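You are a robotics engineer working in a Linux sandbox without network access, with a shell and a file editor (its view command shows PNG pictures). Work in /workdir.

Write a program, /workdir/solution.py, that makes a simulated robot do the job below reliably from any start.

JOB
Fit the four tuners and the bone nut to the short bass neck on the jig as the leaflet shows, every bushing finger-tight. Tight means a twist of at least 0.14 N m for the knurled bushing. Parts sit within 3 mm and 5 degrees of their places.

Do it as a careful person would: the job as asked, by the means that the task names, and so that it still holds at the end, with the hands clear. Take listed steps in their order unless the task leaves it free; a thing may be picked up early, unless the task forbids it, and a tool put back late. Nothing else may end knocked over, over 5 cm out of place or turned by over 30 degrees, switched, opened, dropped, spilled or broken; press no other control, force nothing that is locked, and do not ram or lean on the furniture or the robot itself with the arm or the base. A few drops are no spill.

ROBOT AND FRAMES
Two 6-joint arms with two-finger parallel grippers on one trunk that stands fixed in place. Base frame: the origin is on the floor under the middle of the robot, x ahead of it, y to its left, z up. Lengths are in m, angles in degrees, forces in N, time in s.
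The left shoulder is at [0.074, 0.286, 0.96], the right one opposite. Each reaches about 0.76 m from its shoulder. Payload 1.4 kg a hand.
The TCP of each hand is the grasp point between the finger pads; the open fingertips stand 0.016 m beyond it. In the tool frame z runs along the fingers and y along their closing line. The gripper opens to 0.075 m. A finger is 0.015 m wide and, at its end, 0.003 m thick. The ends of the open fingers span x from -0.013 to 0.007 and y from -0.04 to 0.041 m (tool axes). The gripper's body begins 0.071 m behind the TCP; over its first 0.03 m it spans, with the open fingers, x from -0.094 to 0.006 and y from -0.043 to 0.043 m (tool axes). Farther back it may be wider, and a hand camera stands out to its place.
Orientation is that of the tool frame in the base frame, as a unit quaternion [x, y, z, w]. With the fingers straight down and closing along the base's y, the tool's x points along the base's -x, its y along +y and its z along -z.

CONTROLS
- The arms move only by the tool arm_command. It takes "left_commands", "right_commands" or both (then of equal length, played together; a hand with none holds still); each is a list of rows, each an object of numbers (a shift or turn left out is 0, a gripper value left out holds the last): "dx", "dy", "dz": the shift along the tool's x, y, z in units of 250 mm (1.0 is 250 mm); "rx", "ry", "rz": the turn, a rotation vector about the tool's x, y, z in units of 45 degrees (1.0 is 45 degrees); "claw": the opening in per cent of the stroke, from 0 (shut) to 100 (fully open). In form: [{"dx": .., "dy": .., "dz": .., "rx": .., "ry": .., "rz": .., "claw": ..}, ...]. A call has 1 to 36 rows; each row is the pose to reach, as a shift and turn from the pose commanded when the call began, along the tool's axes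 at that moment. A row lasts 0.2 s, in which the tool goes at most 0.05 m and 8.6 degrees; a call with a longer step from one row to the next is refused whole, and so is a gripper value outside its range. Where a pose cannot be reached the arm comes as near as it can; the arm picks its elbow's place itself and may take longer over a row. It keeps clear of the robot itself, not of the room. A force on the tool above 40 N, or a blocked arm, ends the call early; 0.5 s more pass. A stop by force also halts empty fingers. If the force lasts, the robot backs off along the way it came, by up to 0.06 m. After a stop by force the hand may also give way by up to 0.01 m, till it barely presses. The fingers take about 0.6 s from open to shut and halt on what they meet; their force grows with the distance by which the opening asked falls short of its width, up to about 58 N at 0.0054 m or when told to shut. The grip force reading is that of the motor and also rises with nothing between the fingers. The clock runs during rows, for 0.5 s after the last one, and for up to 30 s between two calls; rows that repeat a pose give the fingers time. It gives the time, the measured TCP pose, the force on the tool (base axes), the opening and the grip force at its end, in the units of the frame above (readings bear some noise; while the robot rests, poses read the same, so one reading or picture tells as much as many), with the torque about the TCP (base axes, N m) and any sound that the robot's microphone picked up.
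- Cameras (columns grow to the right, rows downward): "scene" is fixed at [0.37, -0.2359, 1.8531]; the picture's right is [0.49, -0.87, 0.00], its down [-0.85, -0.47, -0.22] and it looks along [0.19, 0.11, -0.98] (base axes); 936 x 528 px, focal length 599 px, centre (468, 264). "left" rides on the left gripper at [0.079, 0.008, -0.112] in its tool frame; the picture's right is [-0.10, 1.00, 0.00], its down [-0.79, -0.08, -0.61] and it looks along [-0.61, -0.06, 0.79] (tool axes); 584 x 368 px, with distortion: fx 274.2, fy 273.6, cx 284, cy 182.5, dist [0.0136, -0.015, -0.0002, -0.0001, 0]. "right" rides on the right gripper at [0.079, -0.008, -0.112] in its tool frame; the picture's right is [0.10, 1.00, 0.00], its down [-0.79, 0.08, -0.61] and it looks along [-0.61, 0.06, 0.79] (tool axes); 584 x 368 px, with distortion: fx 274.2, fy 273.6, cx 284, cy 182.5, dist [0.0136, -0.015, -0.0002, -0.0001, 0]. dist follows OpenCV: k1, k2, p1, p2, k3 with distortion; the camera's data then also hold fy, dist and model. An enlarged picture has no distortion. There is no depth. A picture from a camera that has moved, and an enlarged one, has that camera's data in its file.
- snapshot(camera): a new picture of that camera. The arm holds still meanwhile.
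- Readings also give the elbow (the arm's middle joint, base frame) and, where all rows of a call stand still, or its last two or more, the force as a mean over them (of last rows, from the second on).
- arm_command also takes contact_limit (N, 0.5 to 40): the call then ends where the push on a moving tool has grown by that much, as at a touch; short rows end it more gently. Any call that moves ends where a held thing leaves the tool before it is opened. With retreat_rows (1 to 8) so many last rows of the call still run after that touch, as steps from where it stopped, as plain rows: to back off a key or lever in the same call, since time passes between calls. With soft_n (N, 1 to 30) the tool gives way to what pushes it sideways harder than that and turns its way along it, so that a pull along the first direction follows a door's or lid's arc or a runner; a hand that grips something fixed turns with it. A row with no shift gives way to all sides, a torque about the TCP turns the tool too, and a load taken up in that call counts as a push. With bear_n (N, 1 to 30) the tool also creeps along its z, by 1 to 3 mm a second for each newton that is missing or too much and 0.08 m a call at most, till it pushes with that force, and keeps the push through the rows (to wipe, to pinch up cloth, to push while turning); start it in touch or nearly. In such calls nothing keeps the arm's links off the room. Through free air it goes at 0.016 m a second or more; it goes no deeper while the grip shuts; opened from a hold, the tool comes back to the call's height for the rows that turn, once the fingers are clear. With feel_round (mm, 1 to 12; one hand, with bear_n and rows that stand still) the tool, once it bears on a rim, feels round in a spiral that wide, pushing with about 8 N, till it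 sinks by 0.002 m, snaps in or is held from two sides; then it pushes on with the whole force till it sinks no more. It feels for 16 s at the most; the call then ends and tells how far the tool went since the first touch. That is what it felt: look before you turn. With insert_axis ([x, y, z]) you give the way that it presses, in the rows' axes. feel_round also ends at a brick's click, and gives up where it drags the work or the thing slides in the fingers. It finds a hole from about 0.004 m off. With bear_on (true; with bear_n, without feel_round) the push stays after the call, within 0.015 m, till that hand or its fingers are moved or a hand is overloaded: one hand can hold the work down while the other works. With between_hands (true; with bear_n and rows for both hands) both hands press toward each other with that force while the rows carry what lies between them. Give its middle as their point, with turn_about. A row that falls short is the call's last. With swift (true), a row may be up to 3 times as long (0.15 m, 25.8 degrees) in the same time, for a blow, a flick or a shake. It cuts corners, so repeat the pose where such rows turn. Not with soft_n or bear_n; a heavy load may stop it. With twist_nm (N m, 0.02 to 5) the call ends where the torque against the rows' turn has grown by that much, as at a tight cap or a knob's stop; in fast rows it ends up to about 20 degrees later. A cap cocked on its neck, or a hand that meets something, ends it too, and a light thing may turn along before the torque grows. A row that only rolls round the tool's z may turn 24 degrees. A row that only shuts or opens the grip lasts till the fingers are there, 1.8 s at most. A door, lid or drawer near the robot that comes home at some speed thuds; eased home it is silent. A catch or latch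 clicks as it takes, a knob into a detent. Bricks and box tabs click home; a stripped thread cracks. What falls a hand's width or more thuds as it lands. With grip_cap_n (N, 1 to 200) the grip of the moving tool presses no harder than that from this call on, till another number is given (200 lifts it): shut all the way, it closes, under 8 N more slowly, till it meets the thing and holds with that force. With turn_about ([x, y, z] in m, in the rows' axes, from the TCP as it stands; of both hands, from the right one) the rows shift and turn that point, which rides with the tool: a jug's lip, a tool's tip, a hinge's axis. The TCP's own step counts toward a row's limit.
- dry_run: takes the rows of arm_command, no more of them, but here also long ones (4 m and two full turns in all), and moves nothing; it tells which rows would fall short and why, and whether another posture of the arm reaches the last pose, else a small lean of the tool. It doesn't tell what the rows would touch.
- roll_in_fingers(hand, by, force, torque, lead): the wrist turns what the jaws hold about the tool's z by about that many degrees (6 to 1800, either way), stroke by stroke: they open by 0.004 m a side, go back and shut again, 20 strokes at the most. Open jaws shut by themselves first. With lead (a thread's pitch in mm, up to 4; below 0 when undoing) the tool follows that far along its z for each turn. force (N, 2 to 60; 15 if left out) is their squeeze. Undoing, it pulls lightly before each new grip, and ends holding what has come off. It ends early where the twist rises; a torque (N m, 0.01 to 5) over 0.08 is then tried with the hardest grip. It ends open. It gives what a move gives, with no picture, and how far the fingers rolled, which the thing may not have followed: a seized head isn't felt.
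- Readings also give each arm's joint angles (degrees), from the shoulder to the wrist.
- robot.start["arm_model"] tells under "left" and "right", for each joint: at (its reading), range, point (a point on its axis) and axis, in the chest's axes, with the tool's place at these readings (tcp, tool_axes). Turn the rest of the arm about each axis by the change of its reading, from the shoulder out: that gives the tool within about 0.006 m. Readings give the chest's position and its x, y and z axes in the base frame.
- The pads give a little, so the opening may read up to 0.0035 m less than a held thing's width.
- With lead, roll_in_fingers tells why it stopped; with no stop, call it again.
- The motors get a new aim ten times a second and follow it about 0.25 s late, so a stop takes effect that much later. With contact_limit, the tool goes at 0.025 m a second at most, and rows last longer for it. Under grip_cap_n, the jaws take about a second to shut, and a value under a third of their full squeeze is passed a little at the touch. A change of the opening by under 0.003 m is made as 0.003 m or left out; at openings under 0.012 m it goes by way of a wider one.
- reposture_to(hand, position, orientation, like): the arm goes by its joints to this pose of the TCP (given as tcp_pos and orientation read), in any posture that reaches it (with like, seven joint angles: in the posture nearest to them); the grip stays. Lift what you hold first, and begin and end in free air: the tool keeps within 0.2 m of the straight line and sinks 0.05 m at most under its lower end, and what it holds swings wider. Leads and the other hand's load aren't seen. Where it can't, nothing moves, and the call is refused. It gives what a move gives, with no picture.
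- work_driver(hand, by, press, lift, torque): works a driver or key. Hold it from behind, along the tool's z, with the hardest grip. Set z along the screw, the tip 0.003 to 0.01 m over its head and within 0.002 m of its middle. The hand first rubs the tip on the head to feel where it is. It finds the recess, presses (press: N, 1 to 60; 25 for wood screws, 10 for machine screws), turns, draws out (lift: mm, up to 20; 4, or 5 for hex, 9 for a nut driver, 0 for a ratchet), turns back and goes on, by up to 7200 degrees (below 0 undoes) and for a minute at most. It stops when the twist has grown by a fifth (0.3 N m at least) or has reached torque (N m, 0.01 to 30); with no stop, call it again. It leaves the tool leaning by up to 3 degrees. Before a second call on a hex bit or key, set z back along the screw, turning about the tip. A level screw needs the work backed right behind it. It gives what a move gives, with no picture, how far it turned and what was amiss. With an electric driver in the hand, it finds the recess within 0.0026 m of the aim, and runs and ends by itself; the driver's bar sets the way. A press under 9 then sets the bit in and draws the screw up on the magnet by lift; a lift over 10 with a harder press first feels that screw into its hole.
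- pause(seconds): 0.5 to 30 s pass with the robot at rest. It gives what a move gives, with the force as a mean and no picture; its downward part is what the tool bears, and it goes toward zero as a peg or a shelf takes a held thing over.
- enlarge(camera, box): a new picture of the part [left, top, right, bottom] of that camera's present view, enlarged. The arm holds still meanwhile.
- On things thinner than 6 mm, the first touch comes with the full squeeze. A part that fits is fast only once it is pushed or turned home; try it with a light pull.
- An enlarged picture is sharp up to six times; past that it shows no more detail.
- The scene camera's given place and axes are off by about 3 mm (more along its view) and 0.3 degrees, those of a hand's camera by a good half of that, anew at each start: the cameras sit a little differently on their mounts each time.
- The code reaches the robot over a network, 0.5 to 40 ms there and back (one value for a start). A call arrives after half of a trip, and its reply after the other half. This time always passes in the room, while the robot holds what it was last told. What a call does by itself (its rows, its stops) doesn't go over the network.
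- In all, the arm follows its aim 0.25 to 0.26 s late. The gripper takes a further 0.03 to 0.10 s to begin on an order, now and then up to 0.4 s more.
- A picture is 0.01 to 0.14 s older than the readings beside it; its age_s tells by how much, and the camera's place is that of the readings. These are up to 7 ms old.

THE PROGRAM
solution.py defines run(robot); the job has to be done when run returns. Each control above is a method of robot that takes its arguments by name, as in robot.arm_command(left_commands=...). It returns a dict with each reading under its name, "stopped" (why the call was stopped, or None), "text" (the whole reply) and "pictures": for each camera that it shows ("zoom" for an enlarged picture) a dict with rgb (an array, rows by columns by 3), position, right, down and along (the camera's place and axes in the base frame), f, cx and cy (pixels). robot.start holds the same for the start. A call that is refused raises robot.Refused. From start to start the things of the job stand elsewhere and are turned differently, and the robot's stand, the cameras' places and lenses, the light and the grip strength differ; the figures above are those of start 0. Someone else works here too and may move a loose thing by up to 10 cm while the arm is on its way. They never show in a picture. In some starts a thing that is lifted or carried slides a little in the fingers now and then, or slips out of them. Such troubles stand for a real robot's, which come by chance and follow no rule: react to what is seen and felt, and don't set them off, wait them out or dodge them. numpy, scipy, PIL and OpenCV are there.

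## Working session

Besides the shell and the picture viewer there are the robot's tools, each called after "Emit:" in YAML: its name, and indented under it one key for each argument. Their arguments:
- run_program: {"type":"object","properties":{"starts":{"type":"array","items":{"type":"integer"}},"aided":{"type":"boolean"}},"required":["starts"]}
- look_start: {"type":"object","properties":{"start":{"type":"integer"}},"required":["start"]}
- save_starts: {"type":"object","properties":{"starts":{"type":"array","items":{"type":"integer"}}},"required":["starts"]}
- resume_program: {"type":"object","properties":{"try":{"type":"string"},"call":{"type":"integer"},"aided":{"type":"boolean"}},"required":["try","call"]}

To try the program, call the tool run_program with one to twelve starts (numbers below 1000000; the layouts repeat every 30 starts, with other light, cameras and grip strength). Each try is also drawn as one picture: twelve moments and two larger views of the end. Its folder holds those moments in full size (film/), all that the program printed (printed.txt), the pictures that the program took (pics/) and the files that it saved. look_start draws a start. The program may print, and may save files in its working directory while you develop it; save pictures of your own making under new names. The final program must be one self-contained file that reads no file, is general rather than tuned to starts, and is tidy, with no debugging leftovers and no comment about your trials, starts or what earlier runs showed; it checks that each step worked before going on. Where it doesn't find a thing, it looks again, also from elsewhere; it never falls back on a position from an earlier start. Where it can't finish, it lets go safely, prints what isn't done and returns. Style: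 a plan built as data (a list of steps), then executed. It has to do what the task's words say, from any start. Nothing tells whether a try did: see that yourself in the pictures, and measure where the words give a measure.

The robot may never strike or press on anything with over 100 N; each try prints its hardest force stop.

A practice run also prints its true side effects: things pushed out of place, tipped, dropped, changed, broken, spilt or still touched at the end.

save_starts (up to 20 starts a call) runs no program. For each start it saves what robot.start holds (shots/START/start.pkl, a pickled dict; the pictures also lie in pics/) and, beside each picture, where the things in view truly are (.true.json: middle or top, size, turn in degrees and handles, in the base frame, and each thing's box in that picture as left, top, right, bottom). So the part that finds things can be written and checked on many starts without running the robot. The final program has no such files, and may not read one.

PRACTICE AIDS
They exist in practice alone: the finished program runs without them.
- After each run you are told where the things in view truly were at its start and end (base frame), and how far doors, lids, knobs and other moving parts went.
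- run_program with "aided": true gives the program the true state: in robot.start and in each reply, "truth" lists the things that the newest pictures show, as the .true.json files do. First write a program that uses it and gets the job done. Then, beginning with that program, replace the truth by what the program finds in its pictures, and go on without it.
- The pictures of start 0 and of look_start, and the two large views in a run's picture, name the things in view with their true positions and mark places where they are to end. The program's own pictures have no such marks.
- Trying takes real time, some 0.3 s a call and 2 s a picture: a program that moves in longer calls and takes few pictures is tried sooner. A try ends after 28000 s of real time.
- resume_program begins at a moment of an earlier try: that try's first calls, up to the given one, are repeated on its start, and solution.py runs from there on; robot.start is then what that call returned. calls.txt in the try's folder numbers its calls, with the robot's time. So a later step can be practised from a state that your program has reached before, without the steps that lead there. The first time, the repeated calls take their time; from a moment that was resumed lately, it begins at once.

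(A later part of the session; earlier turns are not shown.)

View /workdir/runs/003_start0/z_leafa.png

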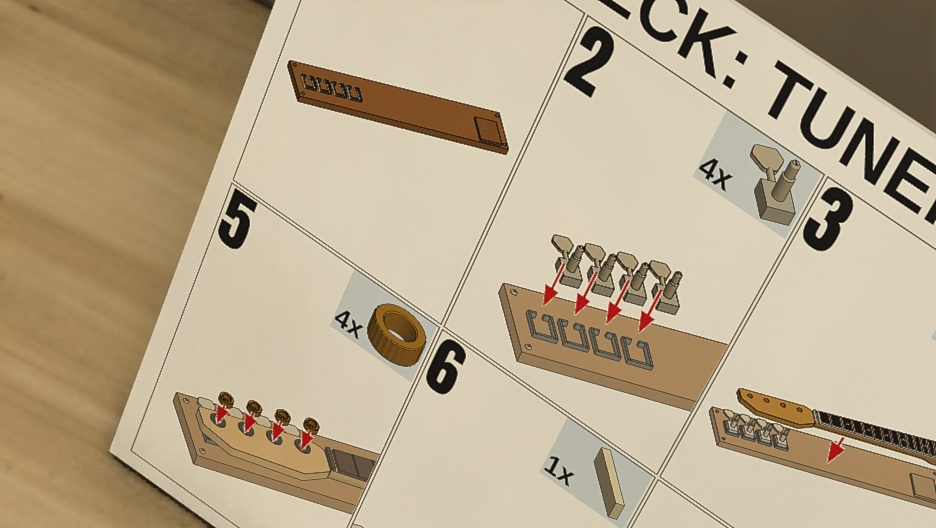

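View /workdir/runs/003_start0/z_leafc.png

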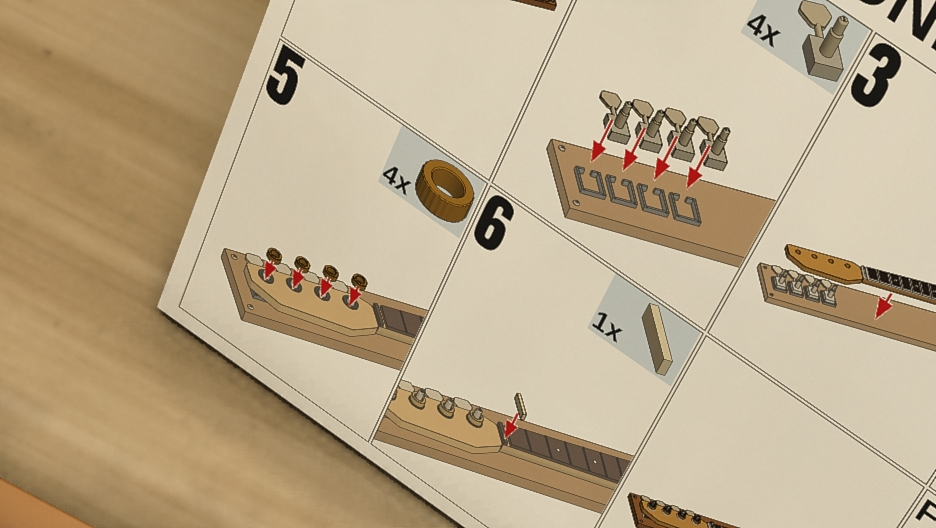

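View /workdir/runs/003_start0/z_leafd.png

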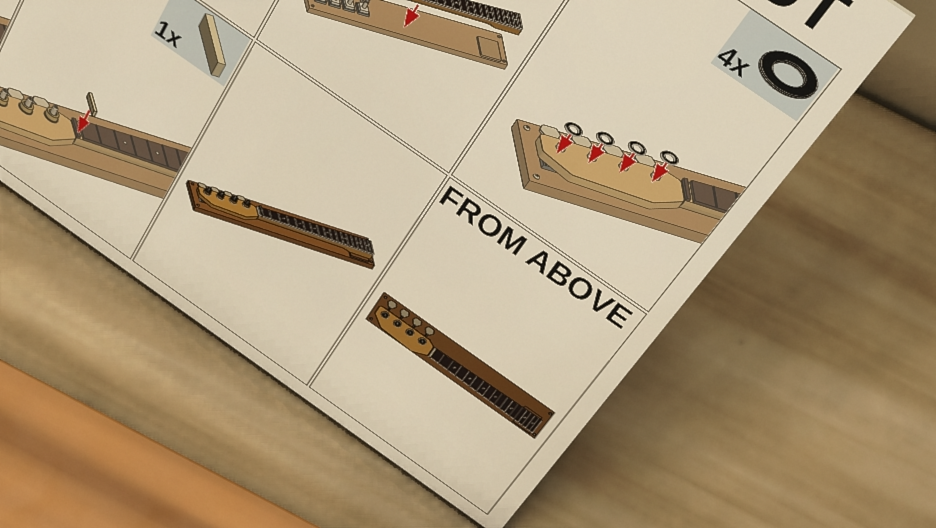

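View /workdir/runs/003_start0/z_jig.png

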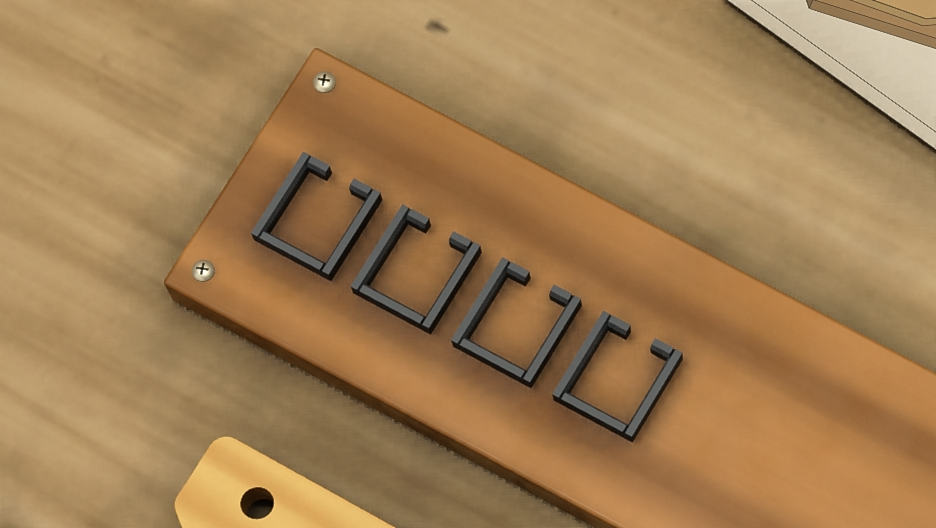

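View /workdir/runs/003_start0/z_head.png

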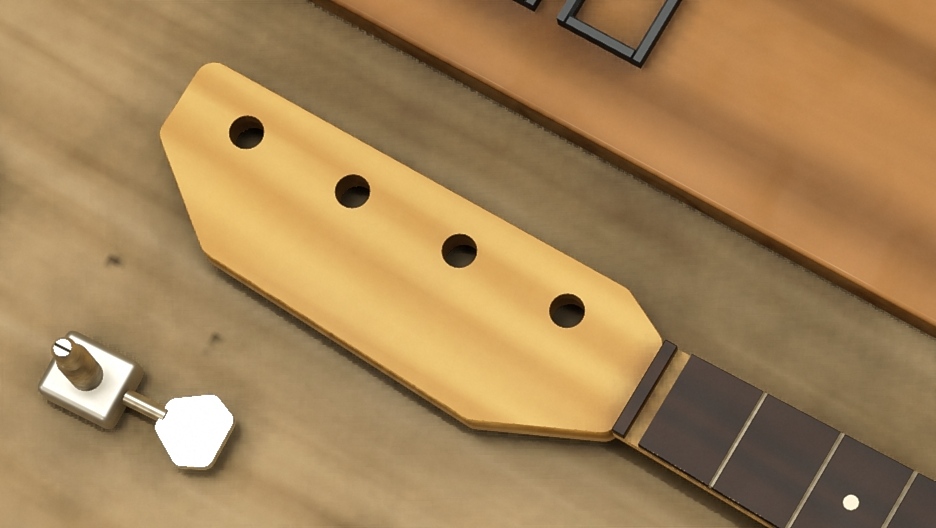

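View /workdir/runs/003_start0/z_tun2.png

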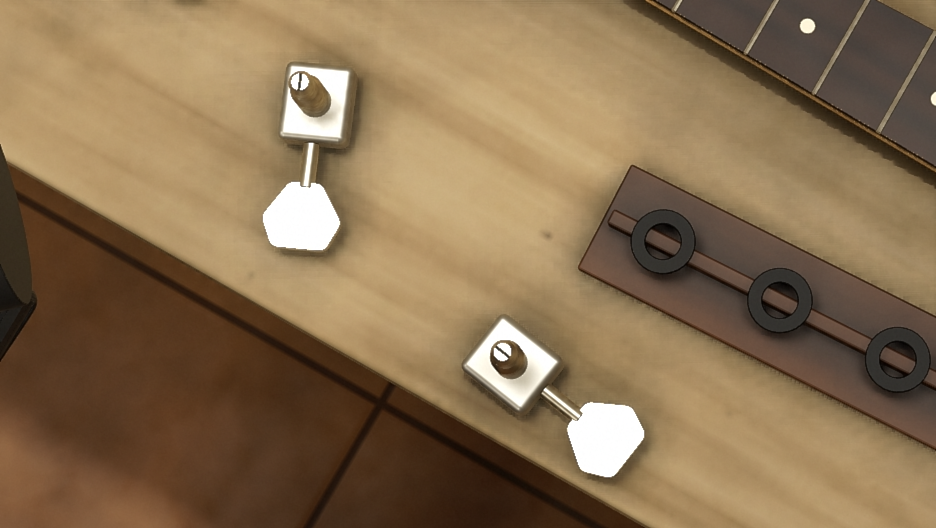

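View /workdir/runs/003_start0/z_bush.png

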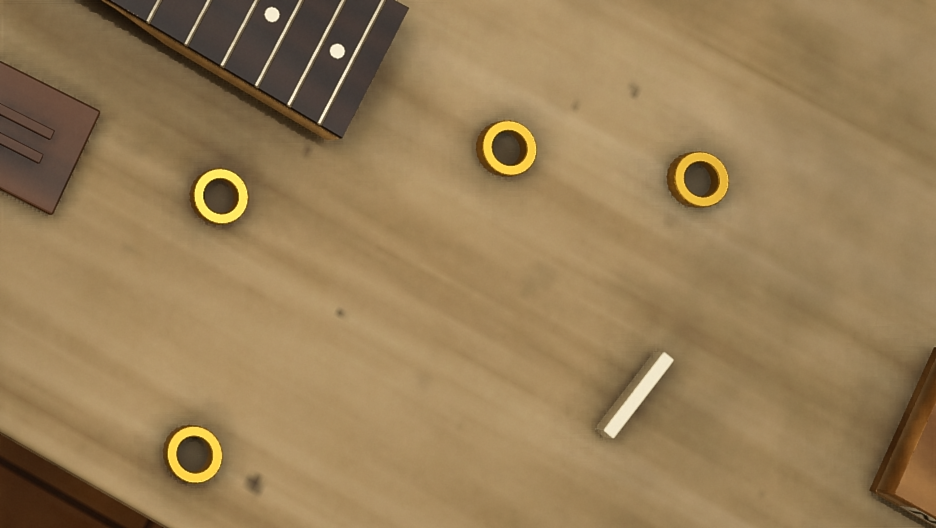

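View /workdir/runs/003_start0/film.png

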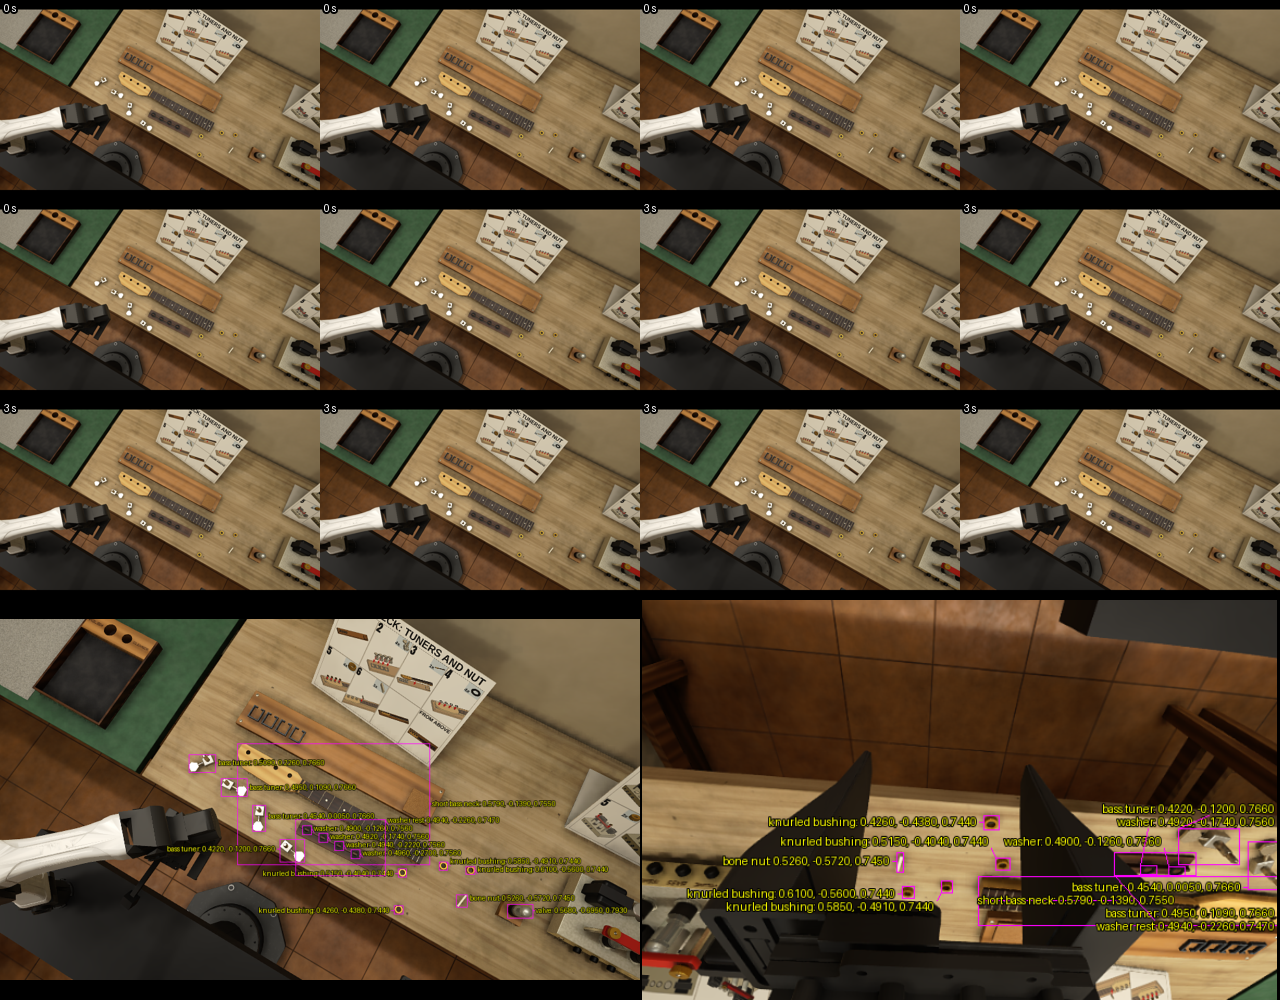

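```bash
cd /workdir; cat > mont.py <<'EOF'
import sys
from PIL import Image, ImageDraw
def mont(files,out,cols=2,scale=1.0,labels=None):
    ims=[Image.open(f).convert('RGB') if isinstance(f,str) else Image.fromarray(f) for f in files]
    ims=[i.resize((int(i.width*scale),int(i.height*scale)),Image.LANCZOS) for i in ims]
    w=max(i.width for i in ims);h=max(i.height for i in ims)
    rows=(len(ims)+cols-1)//cols
    M=Image.new('RGB',(w*cols,h*rows))
    for k,i in enumerate(ims):
        M.paste(i,((k%cols)*w,(k//cols)*h))
        lab=labels[k] if labels else (files[k][-40:] if isinstance(files[k],str) else str(k))
        ImageDraw.Draw(M).text(((k%cols)*w+3,(k//cols)*h+3),lab,fill=(0,255,255))
    M.save(out)
if __name__=='__main__':
    mont(sys.argv[4:],sys.argv[1],int(sys.argv[2]),float(sys.argv[3]))
EOF
python3 mont.py /tmp/m1.png 3 0.65 shots/{1,2,3,4,5,6,7,8,9}/pics/000_scene.png;python3 mont.py /tmp/m2.png 3 0.65 shots/{10,11,12,13,14,15,16,17,18}/pics/000_scene.png
python3 - <<'EOF'
import json,pickle,numpy as np
for s in range(20):
    t=json.load(open(f'/workdir/shots/{s}/pics/000_scene.true.json'))['things']
    st=pickle.load(open(f'/workdir/shots/{s}/start.pkl','rb'))
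    p=st['pictures']['scene']
    print(s,'L',st['left_tcp_pos'],'R',st['right_tcp_pos'],'chest',st['chest position'],'cam',p['position'],p['along'],p['right'],p['f'],p['rgb'].shape)
    for n in ['short bass neck','bone nut','bass tuner','washer rest','knurled bushing']:
        print('    ',n,[(*x['centre'],x['yaw']) for x in t if x['name']==n],[x['size'] for x in t if x['name']==n][:1])
    print('    other',[(x['name'],x['centre']) for x in t if x['name'] not in ['short bass neck','bone nut','bass tuner','washer rest','knurled bushing','washer']])
EOF
```

```text
0 L [0.2664, 0.0488, 0.9639] R [0.2172, -0.511, 0.9588] chest [-0.0, -0.0001, 0.96] cam [ 0.37   -0.2359  1.8531] [ 0.1897  0.1054 -0.9762] [ 0.4857 -0.8741  0.    ] 599.3 (528, 936, 3)
     short bass neck [(0.579, -0.139, 0.755, -90.0)] [[0.583, 0.07, 0.029]]
     bone nut [(0.526, -0.572, 0.745, -102.0)] [[0.005, 0.038, 0.011]]
     bass tuner [(0.454, 0.005, 0.766, 114.0), (0.495, 0.109, 0.766, -177.0), (0.509, 0.226, 0.766, 55.0), (0.422, -0.12, 0.766, 171.0)] [[0.029, 0.07, 0.052]]
     washer rest [(0.494, -0.226, 0.747, -88.0)] [[0.25, 0.044, 0.015]]
     knurled bushing [(0.61, -0.56, 0.744, -7.0), (0.426, -0.438, 0.744, -102.0), (0.515, -0.404, 0.744, 174.0), (0.585, -0.491, 0.744, -39.0)] [[0.021, 0.021, 0.009]]
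    other [('valve', [0.568, -0.695, 0.793])]
1 L [0.3237, 0.2286, 0.9604] R [0.32, -0.0865, 0.961] chest [-0.0001, 0.0, 0.9601] cam [0.0898 0.2855 2.1197] [ 0.3205 -0.0883 -0.9431] [-0.2656 -0.9641  0.    ] 725.3 (528, 936, 3)
     short bass neck [(0.529, 0.241, 0.754, -92.0)] [[0.583, 0.07, 0.029]]
     bone nut [(0.488, -0.161, 0.745, 88.0)] [[0.005, 0.038, 0.011]]
     bass tuner [(0.425, 0.506, 0.766, 176.0), (0.426, 0.393, 0.766, -111.0), (0.42, 0.318, 0.766, -69.0), (0.416, 0.21, 0.766, 90.0)] [[0.029, 0.07, 0.052]]
     washer rest [(0.436, 0.016, 0.747, -90.0)] [[0.25, 0.044, 0.015]]
     knurled bushing [(0.407, -0.254, 0.744, 35.0), (0.504, -0.098, 0.744, -122.0), (0.375, -0.091, 0.744, 75.0), (0.642, -0.244, 0.744, 43.0)] [[0.021, 0.021, 0.009]]
    other [('valve', [0.518, -0.445, 0.793])]
2 L [0.3171, 0.2382, 0.9819] R [0.285, -0.4329, 1.0144] chest [-0.0002, -0.0, 0.9599] cam [0.2775 0.2344 1.8518] [ 0.2149 -0.1519 -0.9647] [-0.5771 -0.8167  0.    ] 696.3 (528, 936, 3)
     short bass neck [(0.534, 0.123, 0.755, -89.0)] [[0.583, 0.07, 0.029]]
     bone nut [(0.6, -0.05, 0.745, -180.0)] [[0.005, 0.038, 0.011]]
     bass tuner [(0.473, 0.485, 0.766, -54.0), (0.405, 0.31, 0.766, -96.0), (0.397, 0.424, 0.766, 1.0), (0.4, 0.224, 0.766, 32.0)] [[0.029, 0.07, 0.052]]
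     washer rest [(0.414, 0.014, 0.747, -90.0)] [[0.25, 0.044, 0.015]]
     knurled bushing [(0.576, -0.315, 0.744, -23.0), (0.496, -0.332, 0.744, 77.0), (0.559, -0.259, 0.744, -2.0), (0.414, -0.182, 0.744, 65.0)] [[0.021, 0.021, 0.009]]
    other [('valve', [0.518, -0.495, 0.793])]
3 L [0.2818, 0.1788, 1.0059] R [0.2857, -0.4205, 0.9572] chest [0.0, -0.0, 0.96] cam [0.086  0.084  2.1875] [ 0.2445 -0.0426 -0.9687] [-0.1718 -0.9851  0.    ] 725.3 (528, 936, 3)
     short bass neck [(0.486, 0.145, 0.755, -89.0)] [[0.583, 0.07, 0.029]]
     bone nut [(0.534, -0.233, 0.745, -115.0)] [[0.005, 0.038, 0.011]]
     bass tuner [(0.45, 0.533, 0.766, -88.0), (0.379, 0.414, 0.766, -98.0), (0.357, 0.351, 0.766, -81.0), (0.38, 0.229, 0.766, -90.0)] [[0.029, 0.07, 0.052]]
     washer rest [] []
     knurled bushing [(0.327, -0.041, 0.744, 102.0), (0.354, -0.174, 0.744, -150.0), (0.416, -0.195, 0.744, -103.0), (0.541, -0.297, 0.744, -40.0)] [[0.021, 0.021, 0.009]]
    other [('valve', [0.468, -0.445, 0.793]), ('valve holder', [0.468, -0.445, 0.751])]
4 L [0.3622, 0.2317, 0.9616] R [0.2677, -0.0376, 0.9615] chest [0.0, -0.0002, 0.9598] cam [0.1253 0.1648 1.8563] [ 3.476e-01 -8.000e-04 -9.376e-01] [-0.0022 -1.      0.    ] 657.7 (528, 936, 3)
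     short bass neck [(0.57, 0.182, 0.754, -89.0)] [[0.583, 0.07, 0.029]]
     bone nut [(0.494, 0.219, 0.745, -71.0)] [[0.005, 0.038, 0.011]]
     bass tuner [(0.534, 0.543, 0.766, -85.0), (0.44, 0.391, 0.766, 84.0), (0.43, 0.542, 0.766, -60.0), (0.409, 0.256, 0.766, -168.0)] [[0.029, 0.07, 0.052]]
     washer rest [(0.422, 0.054, 0.747, -102.0)] [[0.25, 0.044, 0.015]]
     knurled bushing [(0.535, -0.224, 0.744, -17.0), (0.584, -0.182, 0.744, 131.0), (0.513, -0.355, 0.744, -90.0), (0.447, -0.145, 0.744, -5.0)] [[0.021, 0.021, 0.009]]
    other []
5 L [0.3258, 0.2166, 0.9604] R [0.2823, -0.4287, 0.9583] chest [-0.0, 0.0001, 0.96] cam [0.3341 0.109  1.9045] [ 0.1139 -0.0915 -0.9893] [-0.6261 -0.7797  0.    ] 662.4 (528, 936, 3)
     short bass neck [(0.526, 0.149, 0.755, -92.0)] [[0.583, 0.07, 0.029]]
     bone nut [(0.425, -0.296, 0.745, -32.0)] [[0.005, 0.038, 0.011]]
     bass tuner [(0.504, 0.544, 0.766, -15.0), (0.413, 0.381, 0.766, -129.0), (0.407, 0.29, 0.766, 167.0), (0.372, 0.168, 0.766, 177.0)] [[0.029, 0.07, 0.052]]
     washer rest [(0.436, 0.058, 0.747, -94.0)] [[0.25, 0.044, 0.015]]
     knurled bushing [(0.392, -0.178, 0.744, -109.0), (0.424, -0.11, 0.744, -160.0), (0.548, -0.281, 0.744, -33.0), (0.66, -0.245, 0.744, -131.0)] [[0.021, 0.021, 0.009]]
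    other [('valve', [0.518, -0.445, 0.793])]
6 L [0.3492, 0.1858, 0.9612] R [0.271, -0.4473, 0.9585] chest [-0.0001, 0.0, 0.96] cam [0.3036 0.1692 1.8791] [ 0.2416 -0.0506 -0.9691] [-0.2049 -0.9788  0.    ] 725.3 (528, 936, 3)
     short bass neck [(0.592, 0.145, 0.755, -93.0)] [[0.583, 0.07, 0.029]]
     bone nut [(0.454, -0.192, 0.745, -130.0)] [[0.005, 0.038, 0.011]]
     bass tuner [(0.479, 0.485, 0.766, 66.0), (0.473, 0.155, 0.766, 86.0), (0.467, 0.328, 0.766, 11.0), (0.475, 0.23, 0.766, 72.0)] [[0.029, 0.07, 0.052]]
     washer rest [(0.497, -0.036, 0.747, -92.0)] [[0.25, 0.044, 0.015]]
     knurled bushing [(0.643, -0.269, 0.744, 72.0), (0.502, -0.205, 0.744, -109.0), (0.51, -0.27, 0.744, -140.0), (0.552, -0.234, 0.744, 179.0)] [[0.021, 0.021, 0.009]]
    other [('valve', [0.568, -0.495, 0.793])]
7 L [0.3485, 0.1865, 0.9611] R [0.3153, -0.1045, 0.9611] chest [0.0001, -0.0002, 0.9601] cam [ 0.1633 -0.19    2.0946] [ 0.1931  0.2251 -0.955 ] [ 0.759  -0.6511  0.    ] 725.3 (528, 936, 3)
     short bass neck [(0.484, 0.124, 0.755, -90.0)] [[0.583, 0.07, 0.029]]
     bone nut [(0.42, 0.057, 0.745, 159.0)] [[0.005, 0.038, 0.011]]
     bass tuner [(0.422, 0.477, 0.766, -70.0), (0.37, 0.375, 0.766, -66.0), (0.374, 0.266, 0.766, -35.0), (0.382, 0.179, 0.766, -97.0)] [[0.029, 0.07, 0.052]]
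     washer rest [(0.383, -0.01, 0.747, -90.0)] [[0.25, 0.044, 0.015]]
     knurled bushing [(0.33, -0.012, 0.744, -38.0), (0.473, -0.277, 0.744, -128.0), (0.516, -0.221, 0.744, 147.0), (0.401, -0.19, 0.744, -110.0)] [[0.021, 0.021, 0.009]]
    other []
8 L [0.2999, 0.5475, 0.9622] R [0.3134, -0.1065, 0.9611] chest [-0.0001, -0.0001, 0.9599] cam [ 0.3149 -0.0239  1.8535] [ 0.1561  0.1669 -0.9735] [ 0.7304 -0.6831  0.    ] 617.4 (528, 936, 3)
     short bass neck [(0.588, 0.102, 0.755, -90.0)] [[0.583, 0.07, 0.029]]
     bone nut [(0.561, -0.253, 0.745, -69.0)] [[0.005, 0.038, 0.011]]
     bass tuner [(0.55, 0.497, 0.766, -119.0), (0.46, 0.212, 0.766, -142.0), (0.433, 0.458, 0.766, 131.0), (0.525, 0.209, 0.766, 1.0)] [[0.029, 0.07, 0.052]]
     washer rest [(0.499, 0.006, 0.747, -95.0)] [[0.25, 0.044, 0.015]]
     knurled bushing [(0.505, -0.164, 0.744, -55.0), (0.425, 0.034, 0.744, -169.0), (0.54, -0.356, 0.744, -58.0), (0.43, -0.177, 0.744, 160.0)] [[0.021, 0.021, 0.009]]
    other []
9 L [0.3135, 0.1086, 0.9613] R [0.2489, -0.4804, 1.0159] chest [-0.0001, 0.0, 0.9601] cam [0.3754 0.164  1.8534] [ 0.1452 -0.1662 -0.9753] [-0.753 -0.658  0.   ] 668.6 (528, 936, 3)
     short bass neck [(0.588, 0.002, 0.755, -90.0)] [[0.583, 0.07, 0.029]]
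     bone nut [(0.524, -0.106, 0.745, -13.0)] [[0.005, 0.038, 0.011]]
     bass tuner [(0.48, 0.217, 0.766, 96.0), (0.488, 0.343, 0.766, 116.0), (0.489, 0.16, 0.766, -76.0), (0.49, 0.054, 0.766, -105.0)] [[0.029, 0.07, 0.052]]
     washer rest [(0.483, -0.11, 0.747, -90.0)] [[0.25, 0.044, 0.015]]
     knurled bushing [(0.538, -0.474, 0.744, 174.0), (0.564, -0.333, 0.744, 167.0), (0.429, -0.234, 0.744, -103.0), (0.517, -0.333, 0.744, -31.0)] [[0.021, 0.021, 0.009]]
    other [('valve', [0.568, -0.595, 0.793])]
10 L [0.3252, 0.2684, 0.9608] R [0.2673, -0.0427, 0.9607] chest [0.0001, 0.0002, 0.9601] cam [0.326  0.0354 1.8416] [ 0.1742  0.1405 -0.9746] [ 0.6276 -0.7785  0.    ] 560.9 (528, 936, 3)
     short bass neck [(0.547, 0.143, 0.755, -91.0)] [[0.583, 0.07, 0.029]]
     bone nut [(0.398, -0.126, 0.745, -76.0)] [[0.005, 0.038, 0.011]]
     bass tuner [(0.392, 0.199, 0.766, -83.0), (0.395, 0.326, 0.766, -109.0), (0.555, 0.544, 0.766, 102.0), (0.45, 0.259, 0.766, -107.0)] [[0.029, 0.07, 0.052]]
     washer rest [(0.469, 0.092, 0.747, -91.0)] [[0.25, 0.044, 0.015]]
     knurled bushing [(0.432, -0.299, 0.744, -39.0), (0.412, 0.073, 0.744, -143.0), (0.447, -0.18, 0.744, -39.0), (0.639, -0.316, 0.744, -113.0)] [[0.021, 0.021, 0.009]]
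    other []
11 L [0.3145, 0.106, 0.9615] R [0.2587, -0.4642, 0.9587] chest [0.0, 0.0001, 0.9601] cam [ 0.1599 -0.1694  2.1736] [ 0.2877  0.1318 -0.9486] [ 0.4166 -0.9091  0.    ] 725.3 (528, 936, 3)
     short bass neck [(0.594, 0.093, 0.755, -87.0)] [[0.583, 0.07, 0.029]]
     bone nut [(0.427, 0.047, 0.745, 143.0)] [[0.005, 0.038, 0.011]]
     bass tuner [(0.48, 0.396, 0.766, 155.0), (0.47, 0.291, 0.766, -105.0), (0.441, 0.213, 0.766, -45.0), (0.468, 0.117, 0.766, 134.0)] [[0.029, 0.07, 0.052]]
     washer rest [(0.483, -0.062, 0.747, -89.0)] [[0.25, 0.044, 0.015]]
     knurled bushing [(0.542, -0.281, 0.744, 121.0), (0.579, -0.401, 0.744, 74.0), (0.491, -0.285, 0.744, -57.0), (0.437, -0.274, 0.744, -129.0)] [[0.021, 0.021, 0.009]]
    other [('valve', [0.568, -0.545, 0.793])]
12 L [0.2255, 0.5012, 1.0259] R [0.2872, -0.4171, 0.9572] chest [0.0, -0.0001, 0.9602] cam [0.1986 0.0711 1.8677] [ 0.2955 -0.0585 -0.9536] [-0.1942 -0.981   0.    ] 650.0 (528, 936, 3)
     short bass neck [(0.589, 0.145, 0.755, -88.0)] [[0.583, 0.07, 0.029]]
     bone nut [(0.514, -0.293, 0.745, -123.0)] [[0.005, 0.038, 0.011]]
     bass tuner [(0.549, 0.526, 0.766, -157.0), (0.428, 0.339, 0.766, -168.0), (0.495, 0.392, 0.766, -7.0), (0.493, 0.231, 0.766, 171.0)] [[0.029, 0.07, 0.052]]
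     washer rest [] []
     knurled bushing [(0.546, -0.216, 0.744, 134.0), (0.475, -0.178, 0.744, 27.0), (0.494, -0.118, 0.744, 111.0), (0.691, -0.194, 0.744, -137.0)] [[0.021, 0.021, 0.009]]
    other [('valve', [0.568, -0.445, 0.793]), ('valve holder', [0.568, -0.445, 0.751])]
13 L [0.3087, 0.2492, 1.0196] R [0.2926, -0.4094, 0.9576] chest [-0.0, 0.0001, 0.9599] cam [ 0.0811 -0.2281  2.2063] [ 0.2492  0.2158 -0.9441] [ 0.6547 -0.7558  0.    ] 725.3 (528, 936, 3)
     short bass neck [(0.498, 0.206, 0.755, -88.0)] [[0.583, 0.07, 0.029]]
     bone nut [(0.409, -0.168, 0.745, 166.0)] [[0.005, 0.038, 0.011]]
     bass tuner [(0.37, 0.394, 0.766, 56.0), (0.391, 0.279, 0.766, -79.0), (0.347, 0.484, 0.766, -3.0), (0.37, 0.212, 0.766, 91.0)] [[0.029, 0.07, 0.052]]
     washer rest [] []
     knurled bushing [(0.357, -0.125, 0.744, 8.0), (0.394, -0.327, 0.744, -167.0), (0.369, -0.226, 0.744, -6.0), (0.558, -0.334, 0.744, 50.0)] [[0.021, 0.021, 0.009]]
    other [('valve', [0.468, -0.495, 0.793]), ('valve holder', [0.468, -0.495, 0.751])]
14 L [0.2888, 0.166, 1.011] R [0.3138, -0.1071, 0.9615] chest [0.0001, -0.0001, 0.9599] cam [0.3112 0.7472 1.5165] [ 0.1672 -0.6412 -0.749 ] [-0.9677 -0.2523  0.    ] 632.9 (528, 936, 3)
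     short bass neck [(0.548, 0.134, 0.755, -89.0)] [[0.583, 0.07, 0.029]]
     bone nut [(0.371, -0.074, 0.745, 118.0)] [[0.005, 0.038, 0.011]]
     bass tuner [(0.424, 0.435, 0.766, -54.0), (0.44, 0.353, 0.766, -111.0), (0.415, 0.295, 0.766, -94.0), (0.407, 0.186, 0.766, 140.0)] [[0.029, 0.07, 0.052]]
     washer rest [(0.433, 0.003, 0.747, -88.0)] [[0.25, 0.044, 0.015]]
     knurled bushing [(0.523, -0.315, 0.744, 120.0), (0.38, -0.321, 0.744, -125.0), (0.424, -0.227, 0.744, 64.0), (0.481, -0.163, 0.744, 74.0)] [[0.021, 0.021, 0.009]]
    other []
15 L [0.2909, 0.2672, 0.9608] R [0.2951, -0.411, 0.9563] chest [0.0001, -0.0001, 0.96] cam [0.1967 0.4849 2.1629] [ 0.1899 -0.185  -0.9642] [-0.6979 -0.7162  0.    ] 725.3 (528, 936, 3)
     short bass neck [(0.586, 0.246, 0.755, -93.0)] [[0.583, 0.07, 0.029]]
     bone nut [(0.56, -0.112, 0.745, 157.0)] [[0.005, 0.038, 0.011]]
     bass tuner [(0.461, 0.454, 0.766, -77.0), (0.472, 0.366, 0.766, -136.0), (0.5, 0.544, 0.766, -1.0), (0.475, 0.225, 0.766, 174.0)] [[0.029, 0.07, 0.052]]
     washer rest [] []
     knurled bushing [(0.467, -0.173, 0.744, 61.0), (0.535, -0.264, 0.744, -51.0), (0.454, -0.233, 0.744, 7.0), (0.549, -0.164, 0.744, -110.0)] [[0.021, 0.021, 0.009]]
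    other [('valve', [0.568, -0.445, 0.793]), ('valve holder', [0.568, -0.445, 0.751])]
16 L [0.2962, 0.263, 0.9605] R [0.3053, -0.3788, 0.9559] chest [0.0, 0.0, 0.9601] cam [-0.0108  0.2736  2.1568] [ 0.2961 -0.1135 -0.9484] [-0.3579 -0.9338  0.    ] 725.3 (528, 936, 3)
     short bass neck [(0.485, 0.21, 0.755, -91.0)] [[0.583, 0.07, 0.029]]
     bone nut [(0.39, -0.137, 0.745, -83.0)] [[0.005, 0.038, 0.011]]
     bass tuner [(0.391, 0.48, 0.766, -81.0), (0.383, 0.428, 0.766, -94.0), (0.389, 0.576, 0.766, 101.0), (0.356, 0.346, 0.766, 20.0)] [[0.029, 0.07, 0.052]]
     washer rest [] []
     knurled bushing [(0.376, -0.227, 0.744, 30.0), (0.399, -0.077, 0.744, 130.0), (0.528, -0.19, 0.744, -3.0), (0.493, -0.139, 0.744, 62.0)] [[0.021, 0.021, 0.009]]
    other [('valve', [0.468, -0.395, 0.793]), ('valve holder', [0.468, -0.395, 0.751])]
17 L [0.304, 0.1377, 0.9941] R [0.2675, -0.4544, 0.9587] chest [-0.0001, 0.0, 0.96] cam [ 0.3231 -0.2325  1.8689] [ 0.1484  0.2641 -0.953 ] [ 0.8717 -0.49    0.    ] 661.9 (528, 936, 3)
     short bass neck [(0.588, 0.102, 0.755, -90.0)] [[0.583, 0.07, 0.029]]
     bone nut [(0.524, -0.084, 0.745, -45.0)] [[0.005, 0.038, 0.011]]
     bass tuner [(0.445, 0.341, 0.766, 41.0), (0.485, 0.485, 0.766, -8.0), (0.466, 0.247, 0.766, -74.0), (0.49, 0.177, 0.766, -114.0)] [[0.029, 0.07, 0.052]]
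     washer rest [(0.477, -0.017, 0.747, -90.0)] [[0.25, 0.044, 0.015]]
     knurled bushing [(0.462, -0.229, 0.744, -159.0), (0.437, -0.277, 0.744, -66.0), (0.597, -0.298, 0.744, 34.0), (0.417, -0.087, 0.744, -180.0)] [[0.021, 0.021, 0.009]]
    other [('valve', [0.568, -0.495, 0.793])]
18 L [0.2623, 0.0775, 1.0102] R [0.2573, -0.4669, 0.9993] chest [0.0002, 0.0002, 0.96] cam [ 0.3297 -0.3036  1.8471] [ 0.1574  0.2829 -0.9462] [ 0.8739 -0.4862  0.    ] 600.1 (528, 936, 3)
     short bass neck [(0.59, 0.067, 0.755, -93.0)] [[0.583, 0.07, 0.029]]
     bone nut [(0.683, -0.324, 0.745, 129.0)] [[0.005, 0.038, 0.011]]
     bass tuner [(0.598, 0.403, 0.766, -105.0), (0.458, 0.328, 0.766, 25.0), (0.484, 0.224, 0.766, -103.0), (0.468, 0.146, 0.766, -11.0)] [[0.029, 0.07, 0.052]]
     washer rest [(0.483, -0.081, 0.747, -95.0)] [[0.25, 0.044, 0.015]]
     knurled bushing [(0.418, -0.173, 0.744, 93.0), (0.517, -0.399, 0.744, -76.0), (0.447, -0.295, 0.744, -24.0), (0.547, -0.318, 0.744, -155.0)] [[0.021, 0.021, 0.009]]
    other [('valve', [0.568, -0.545, 0.793])]
19 L [0.304, 0.1368, 0.9614] R [0.3212, -0.0802, 0.9612] chest [-0.0, 0.0001, 0.9599] cam [0.3441 0.0344 1.8102] [ 0.1392  0.033  -0.9897] [ 0.2308 -0.973   0.    ] 522.9 (528, 936, 3)
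     short bass neck [(0.545, 0.103, 0.755, -88.0)] [[0.583, 0.07, 0.029]]
     bone nut [(0.506, -0.284, 0.745, -29.0)] [[0.005, 0.038, 0.011]]
     bass tuner [(0.404, 0.417, 0.766, 158.0), (0.405, 0.327, 0.766, -85.0), (0.41, 0.247, 0.766, -118.0), (0.551, 0.453, 0.766, 132.0)] [[0.029, 0.07, 0.052]]
     washer rest [(0.416, -0.028, 0.747, -86.0)] [[0.25, 0.044, 0.015]]
     knurled bushing [(0.547, -0.319, 0.744, -114.0), (0.46, -0.184, 0.744, 157.0), (0.413, -0.22, 0.744, -47.0), (0.445, -0.315, 0.744, -62.0)] [[0.021, 0.021, 0.009]]
    other []
```

View /tmp/m1.png

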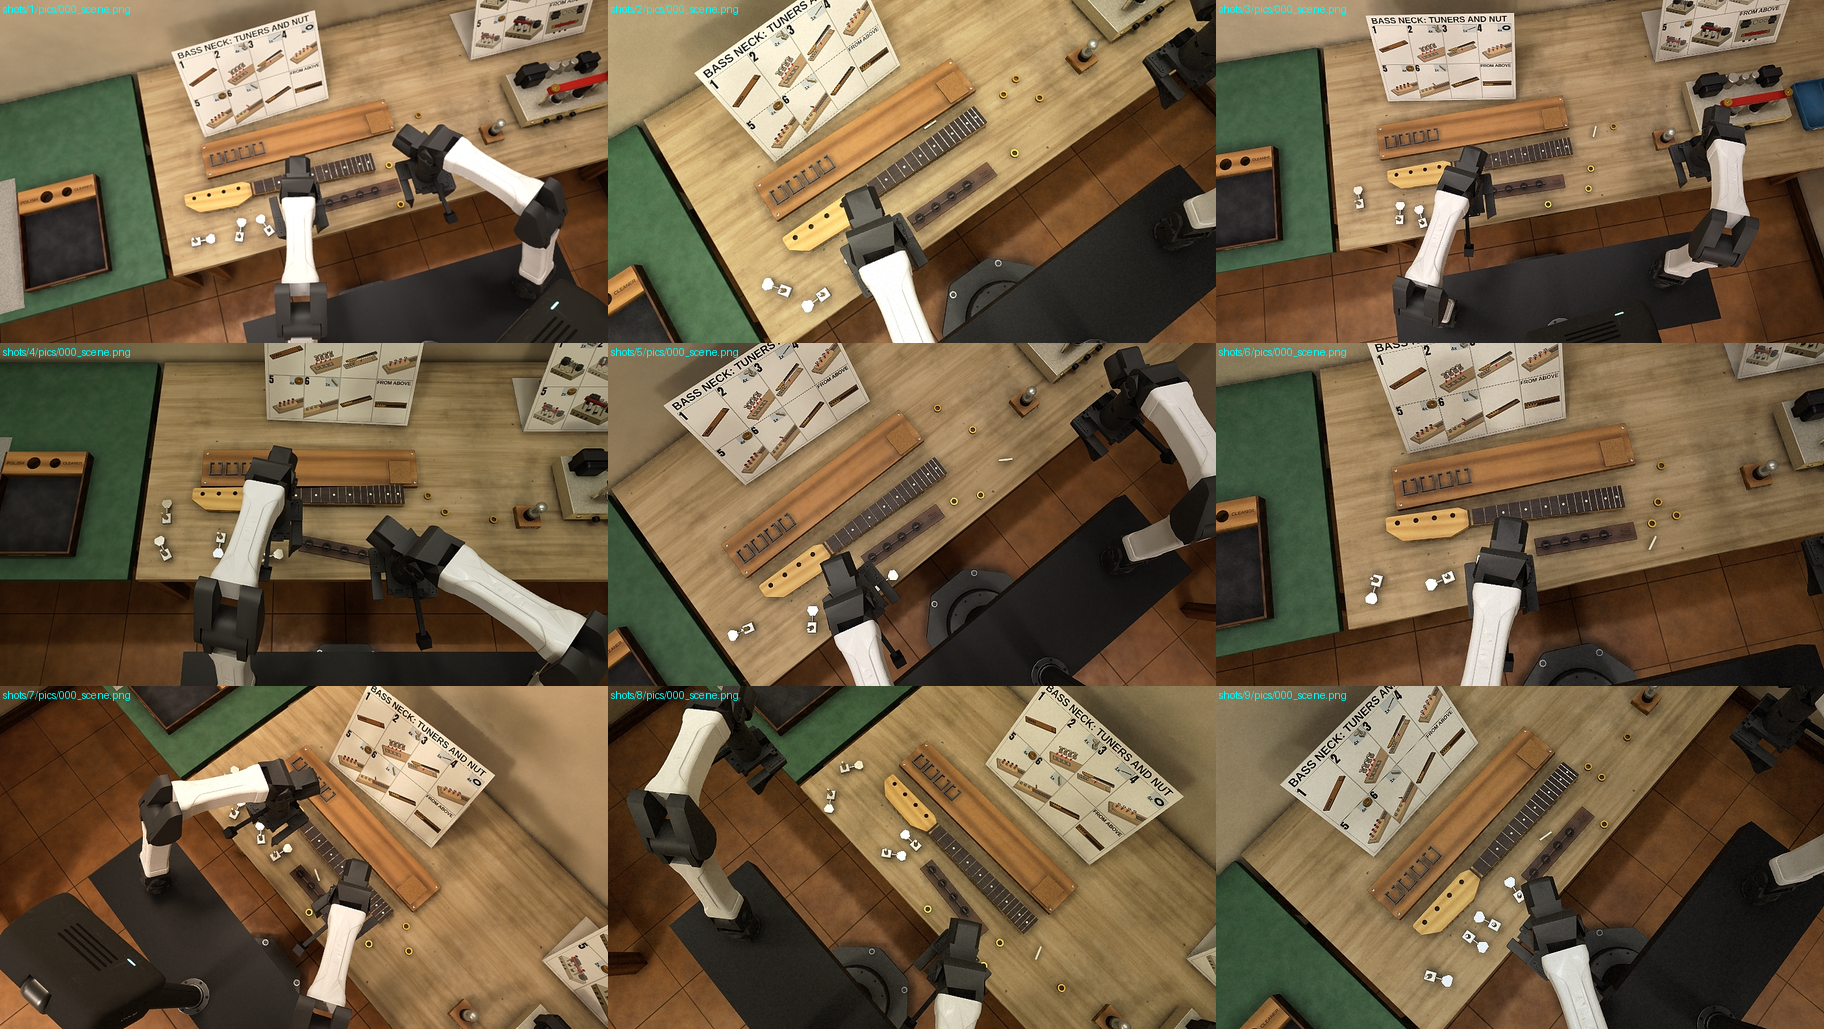

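View /tmp/m2.png

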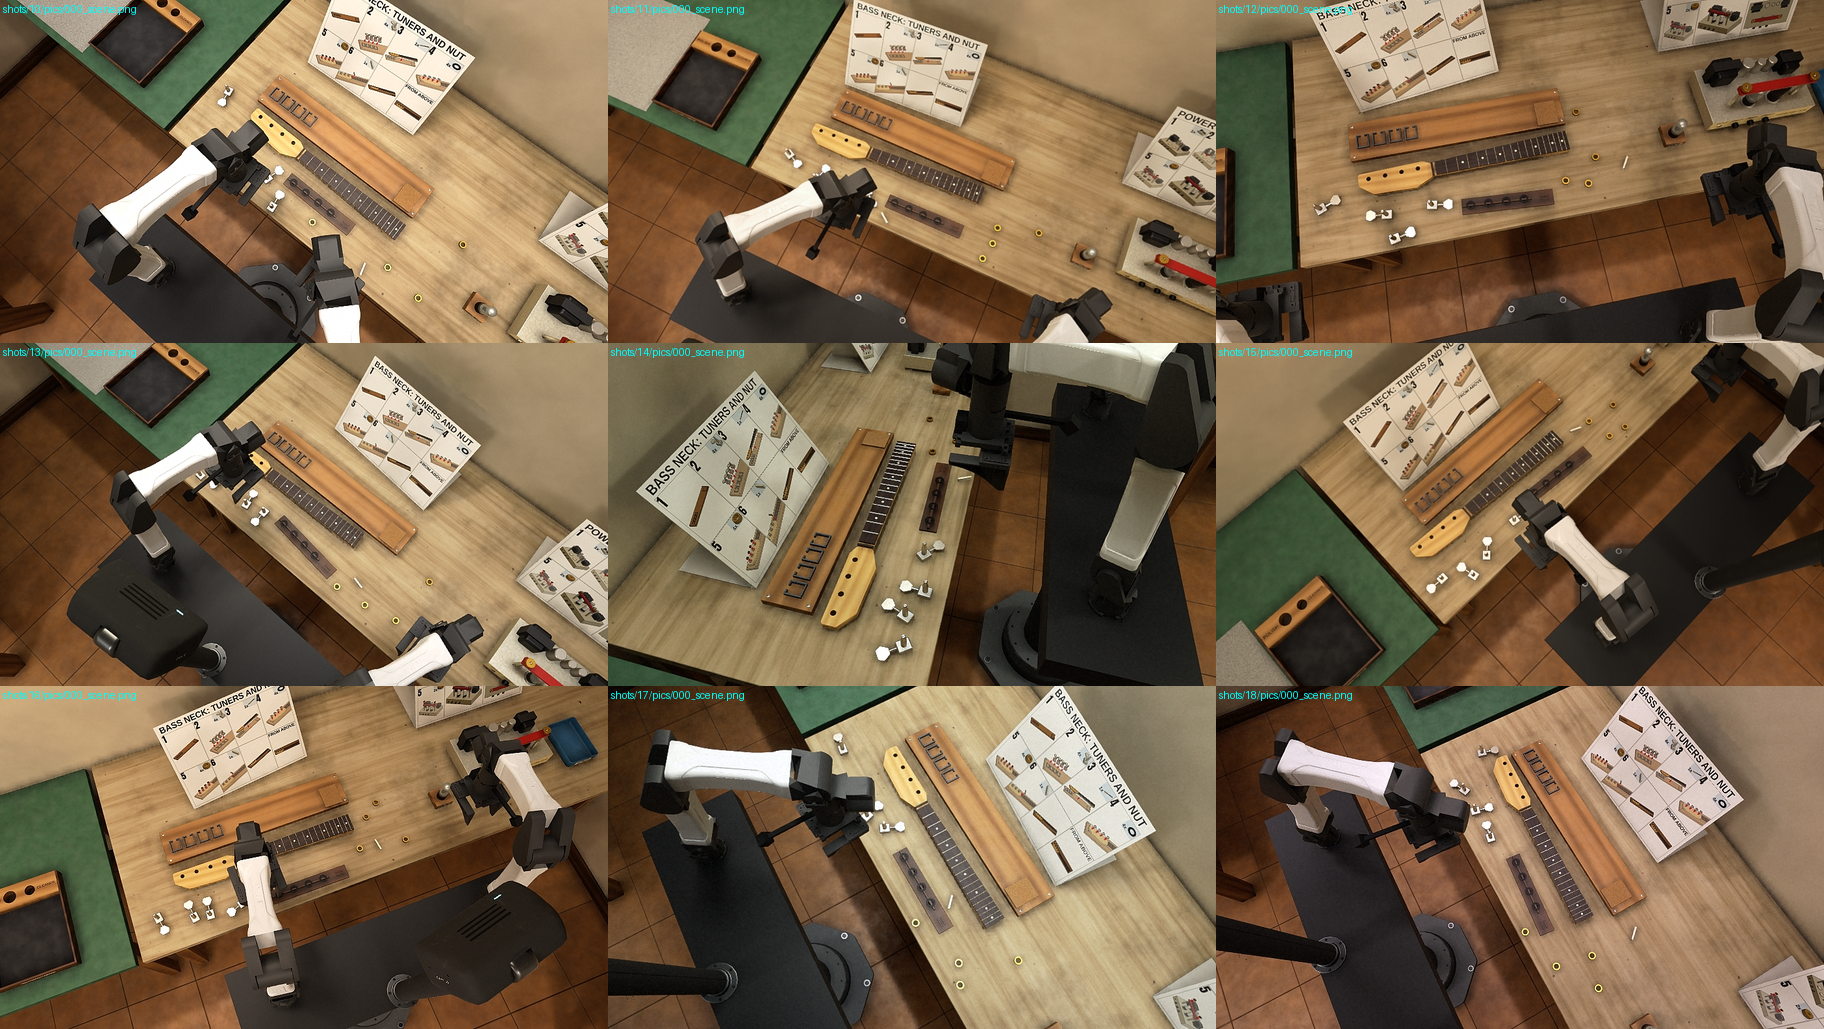

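```bash
cd /workdir; mkdir -p dev; mv mont.py dev/; cat > dev/common.py <<'EOF'
import pickle, numpy as np, cv2, json
from scipy.spatial.transform import Rotation as Rot
def load(s): return pickle.load(open(f'/workdir/shots/{s}/start.pkl','rb'))
def truth(s): return json.load(open(f'/workdir/shots/{s}/pics/000_scene.true.json'))['things']
def proj(p,X):
    d=np.asarray(X,float)-p['position']
    z=d@p['along']
    return np.stack([p['cx']+p['f']*(d@p['right'])/z,p['cy']+p['f']*(d@p['down'])/z],-1)
def back(p,uv,z):
    uv=np.asarray(uv,float)
    d=np.array(p['along'])+((uv[...,0:1]-p['cx'])/p['f'])*np.array(p['right'])+((uv[...,1:2]-p['cy'])/p['f'])*np.array(p['down'])
    return p['position']+d*((z-p['position'][2])/d[...,2:3])
def ortho(p,z,x0,x1,y0,y1,res):
    xs=np.arange(x1,x0,-res);ys=np.arange(y1,y0,-res)
    X,Y=np.meshgrid(xs,ys,indexing='ij')
    uv=proj(p,np.stack([X,Y,np.full_like(X,z)],-1)).astype(np.float32)
    return cv2.remap(p['rgb'],uv[...,0]-0.5,uv[...,1]-0.5,cv2.INTER_CUBIC)
EOF
cd dev; python3 - <<'EOF'
from common import *
from mont import mont
ims=[]
for s in range(20):
    p=load(s)['pictures']['scene']
    im=ortho(p,0.758,0.3,0.9,-0.7,0.7,0.0025).copy()
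    for x in (0.5,0.6,0.7): cv2.line(im,(0,int((0.9-x)/0.0025)),(1000,int((0.9-x)/0.0025)),(0,255,0),1)
    for y in (-0.3,0,0.3): cv2.line(im,(int((0.7-y)/0.0025),0),(int((0.7-y)/0.0025),1000),(0,255,0),1)
    ims.append(im)
mont(ims,'/tmp/m1.png',3,1)
print(load(0).keys(), load(0)['pictures']['left'].keys())
EOF
```

```text
dict_keys(['stopped', 'text', 'time_s', 'left_tcp_pos', 'left_orientation', 'left_ft_force', 'left_moment', 'left_grip_width', 'left_grip_force', 'left_joint angles', 'left_elbow', 'right_tcp_pos', 'right_orientation', 'right_ft_force', 'right_moment', 'right_grip_width', 'right_grip_force', 'right_joint angles', 'right_elbow', 'chest position', 'chest axes', 'pictures', 'arm_model']) dict_keys(['position', 'right', 'down', 'along', 'f', 'cx', 'cy', 'fy', 'dist', 'model', 'age_s', 'rgb'])
```

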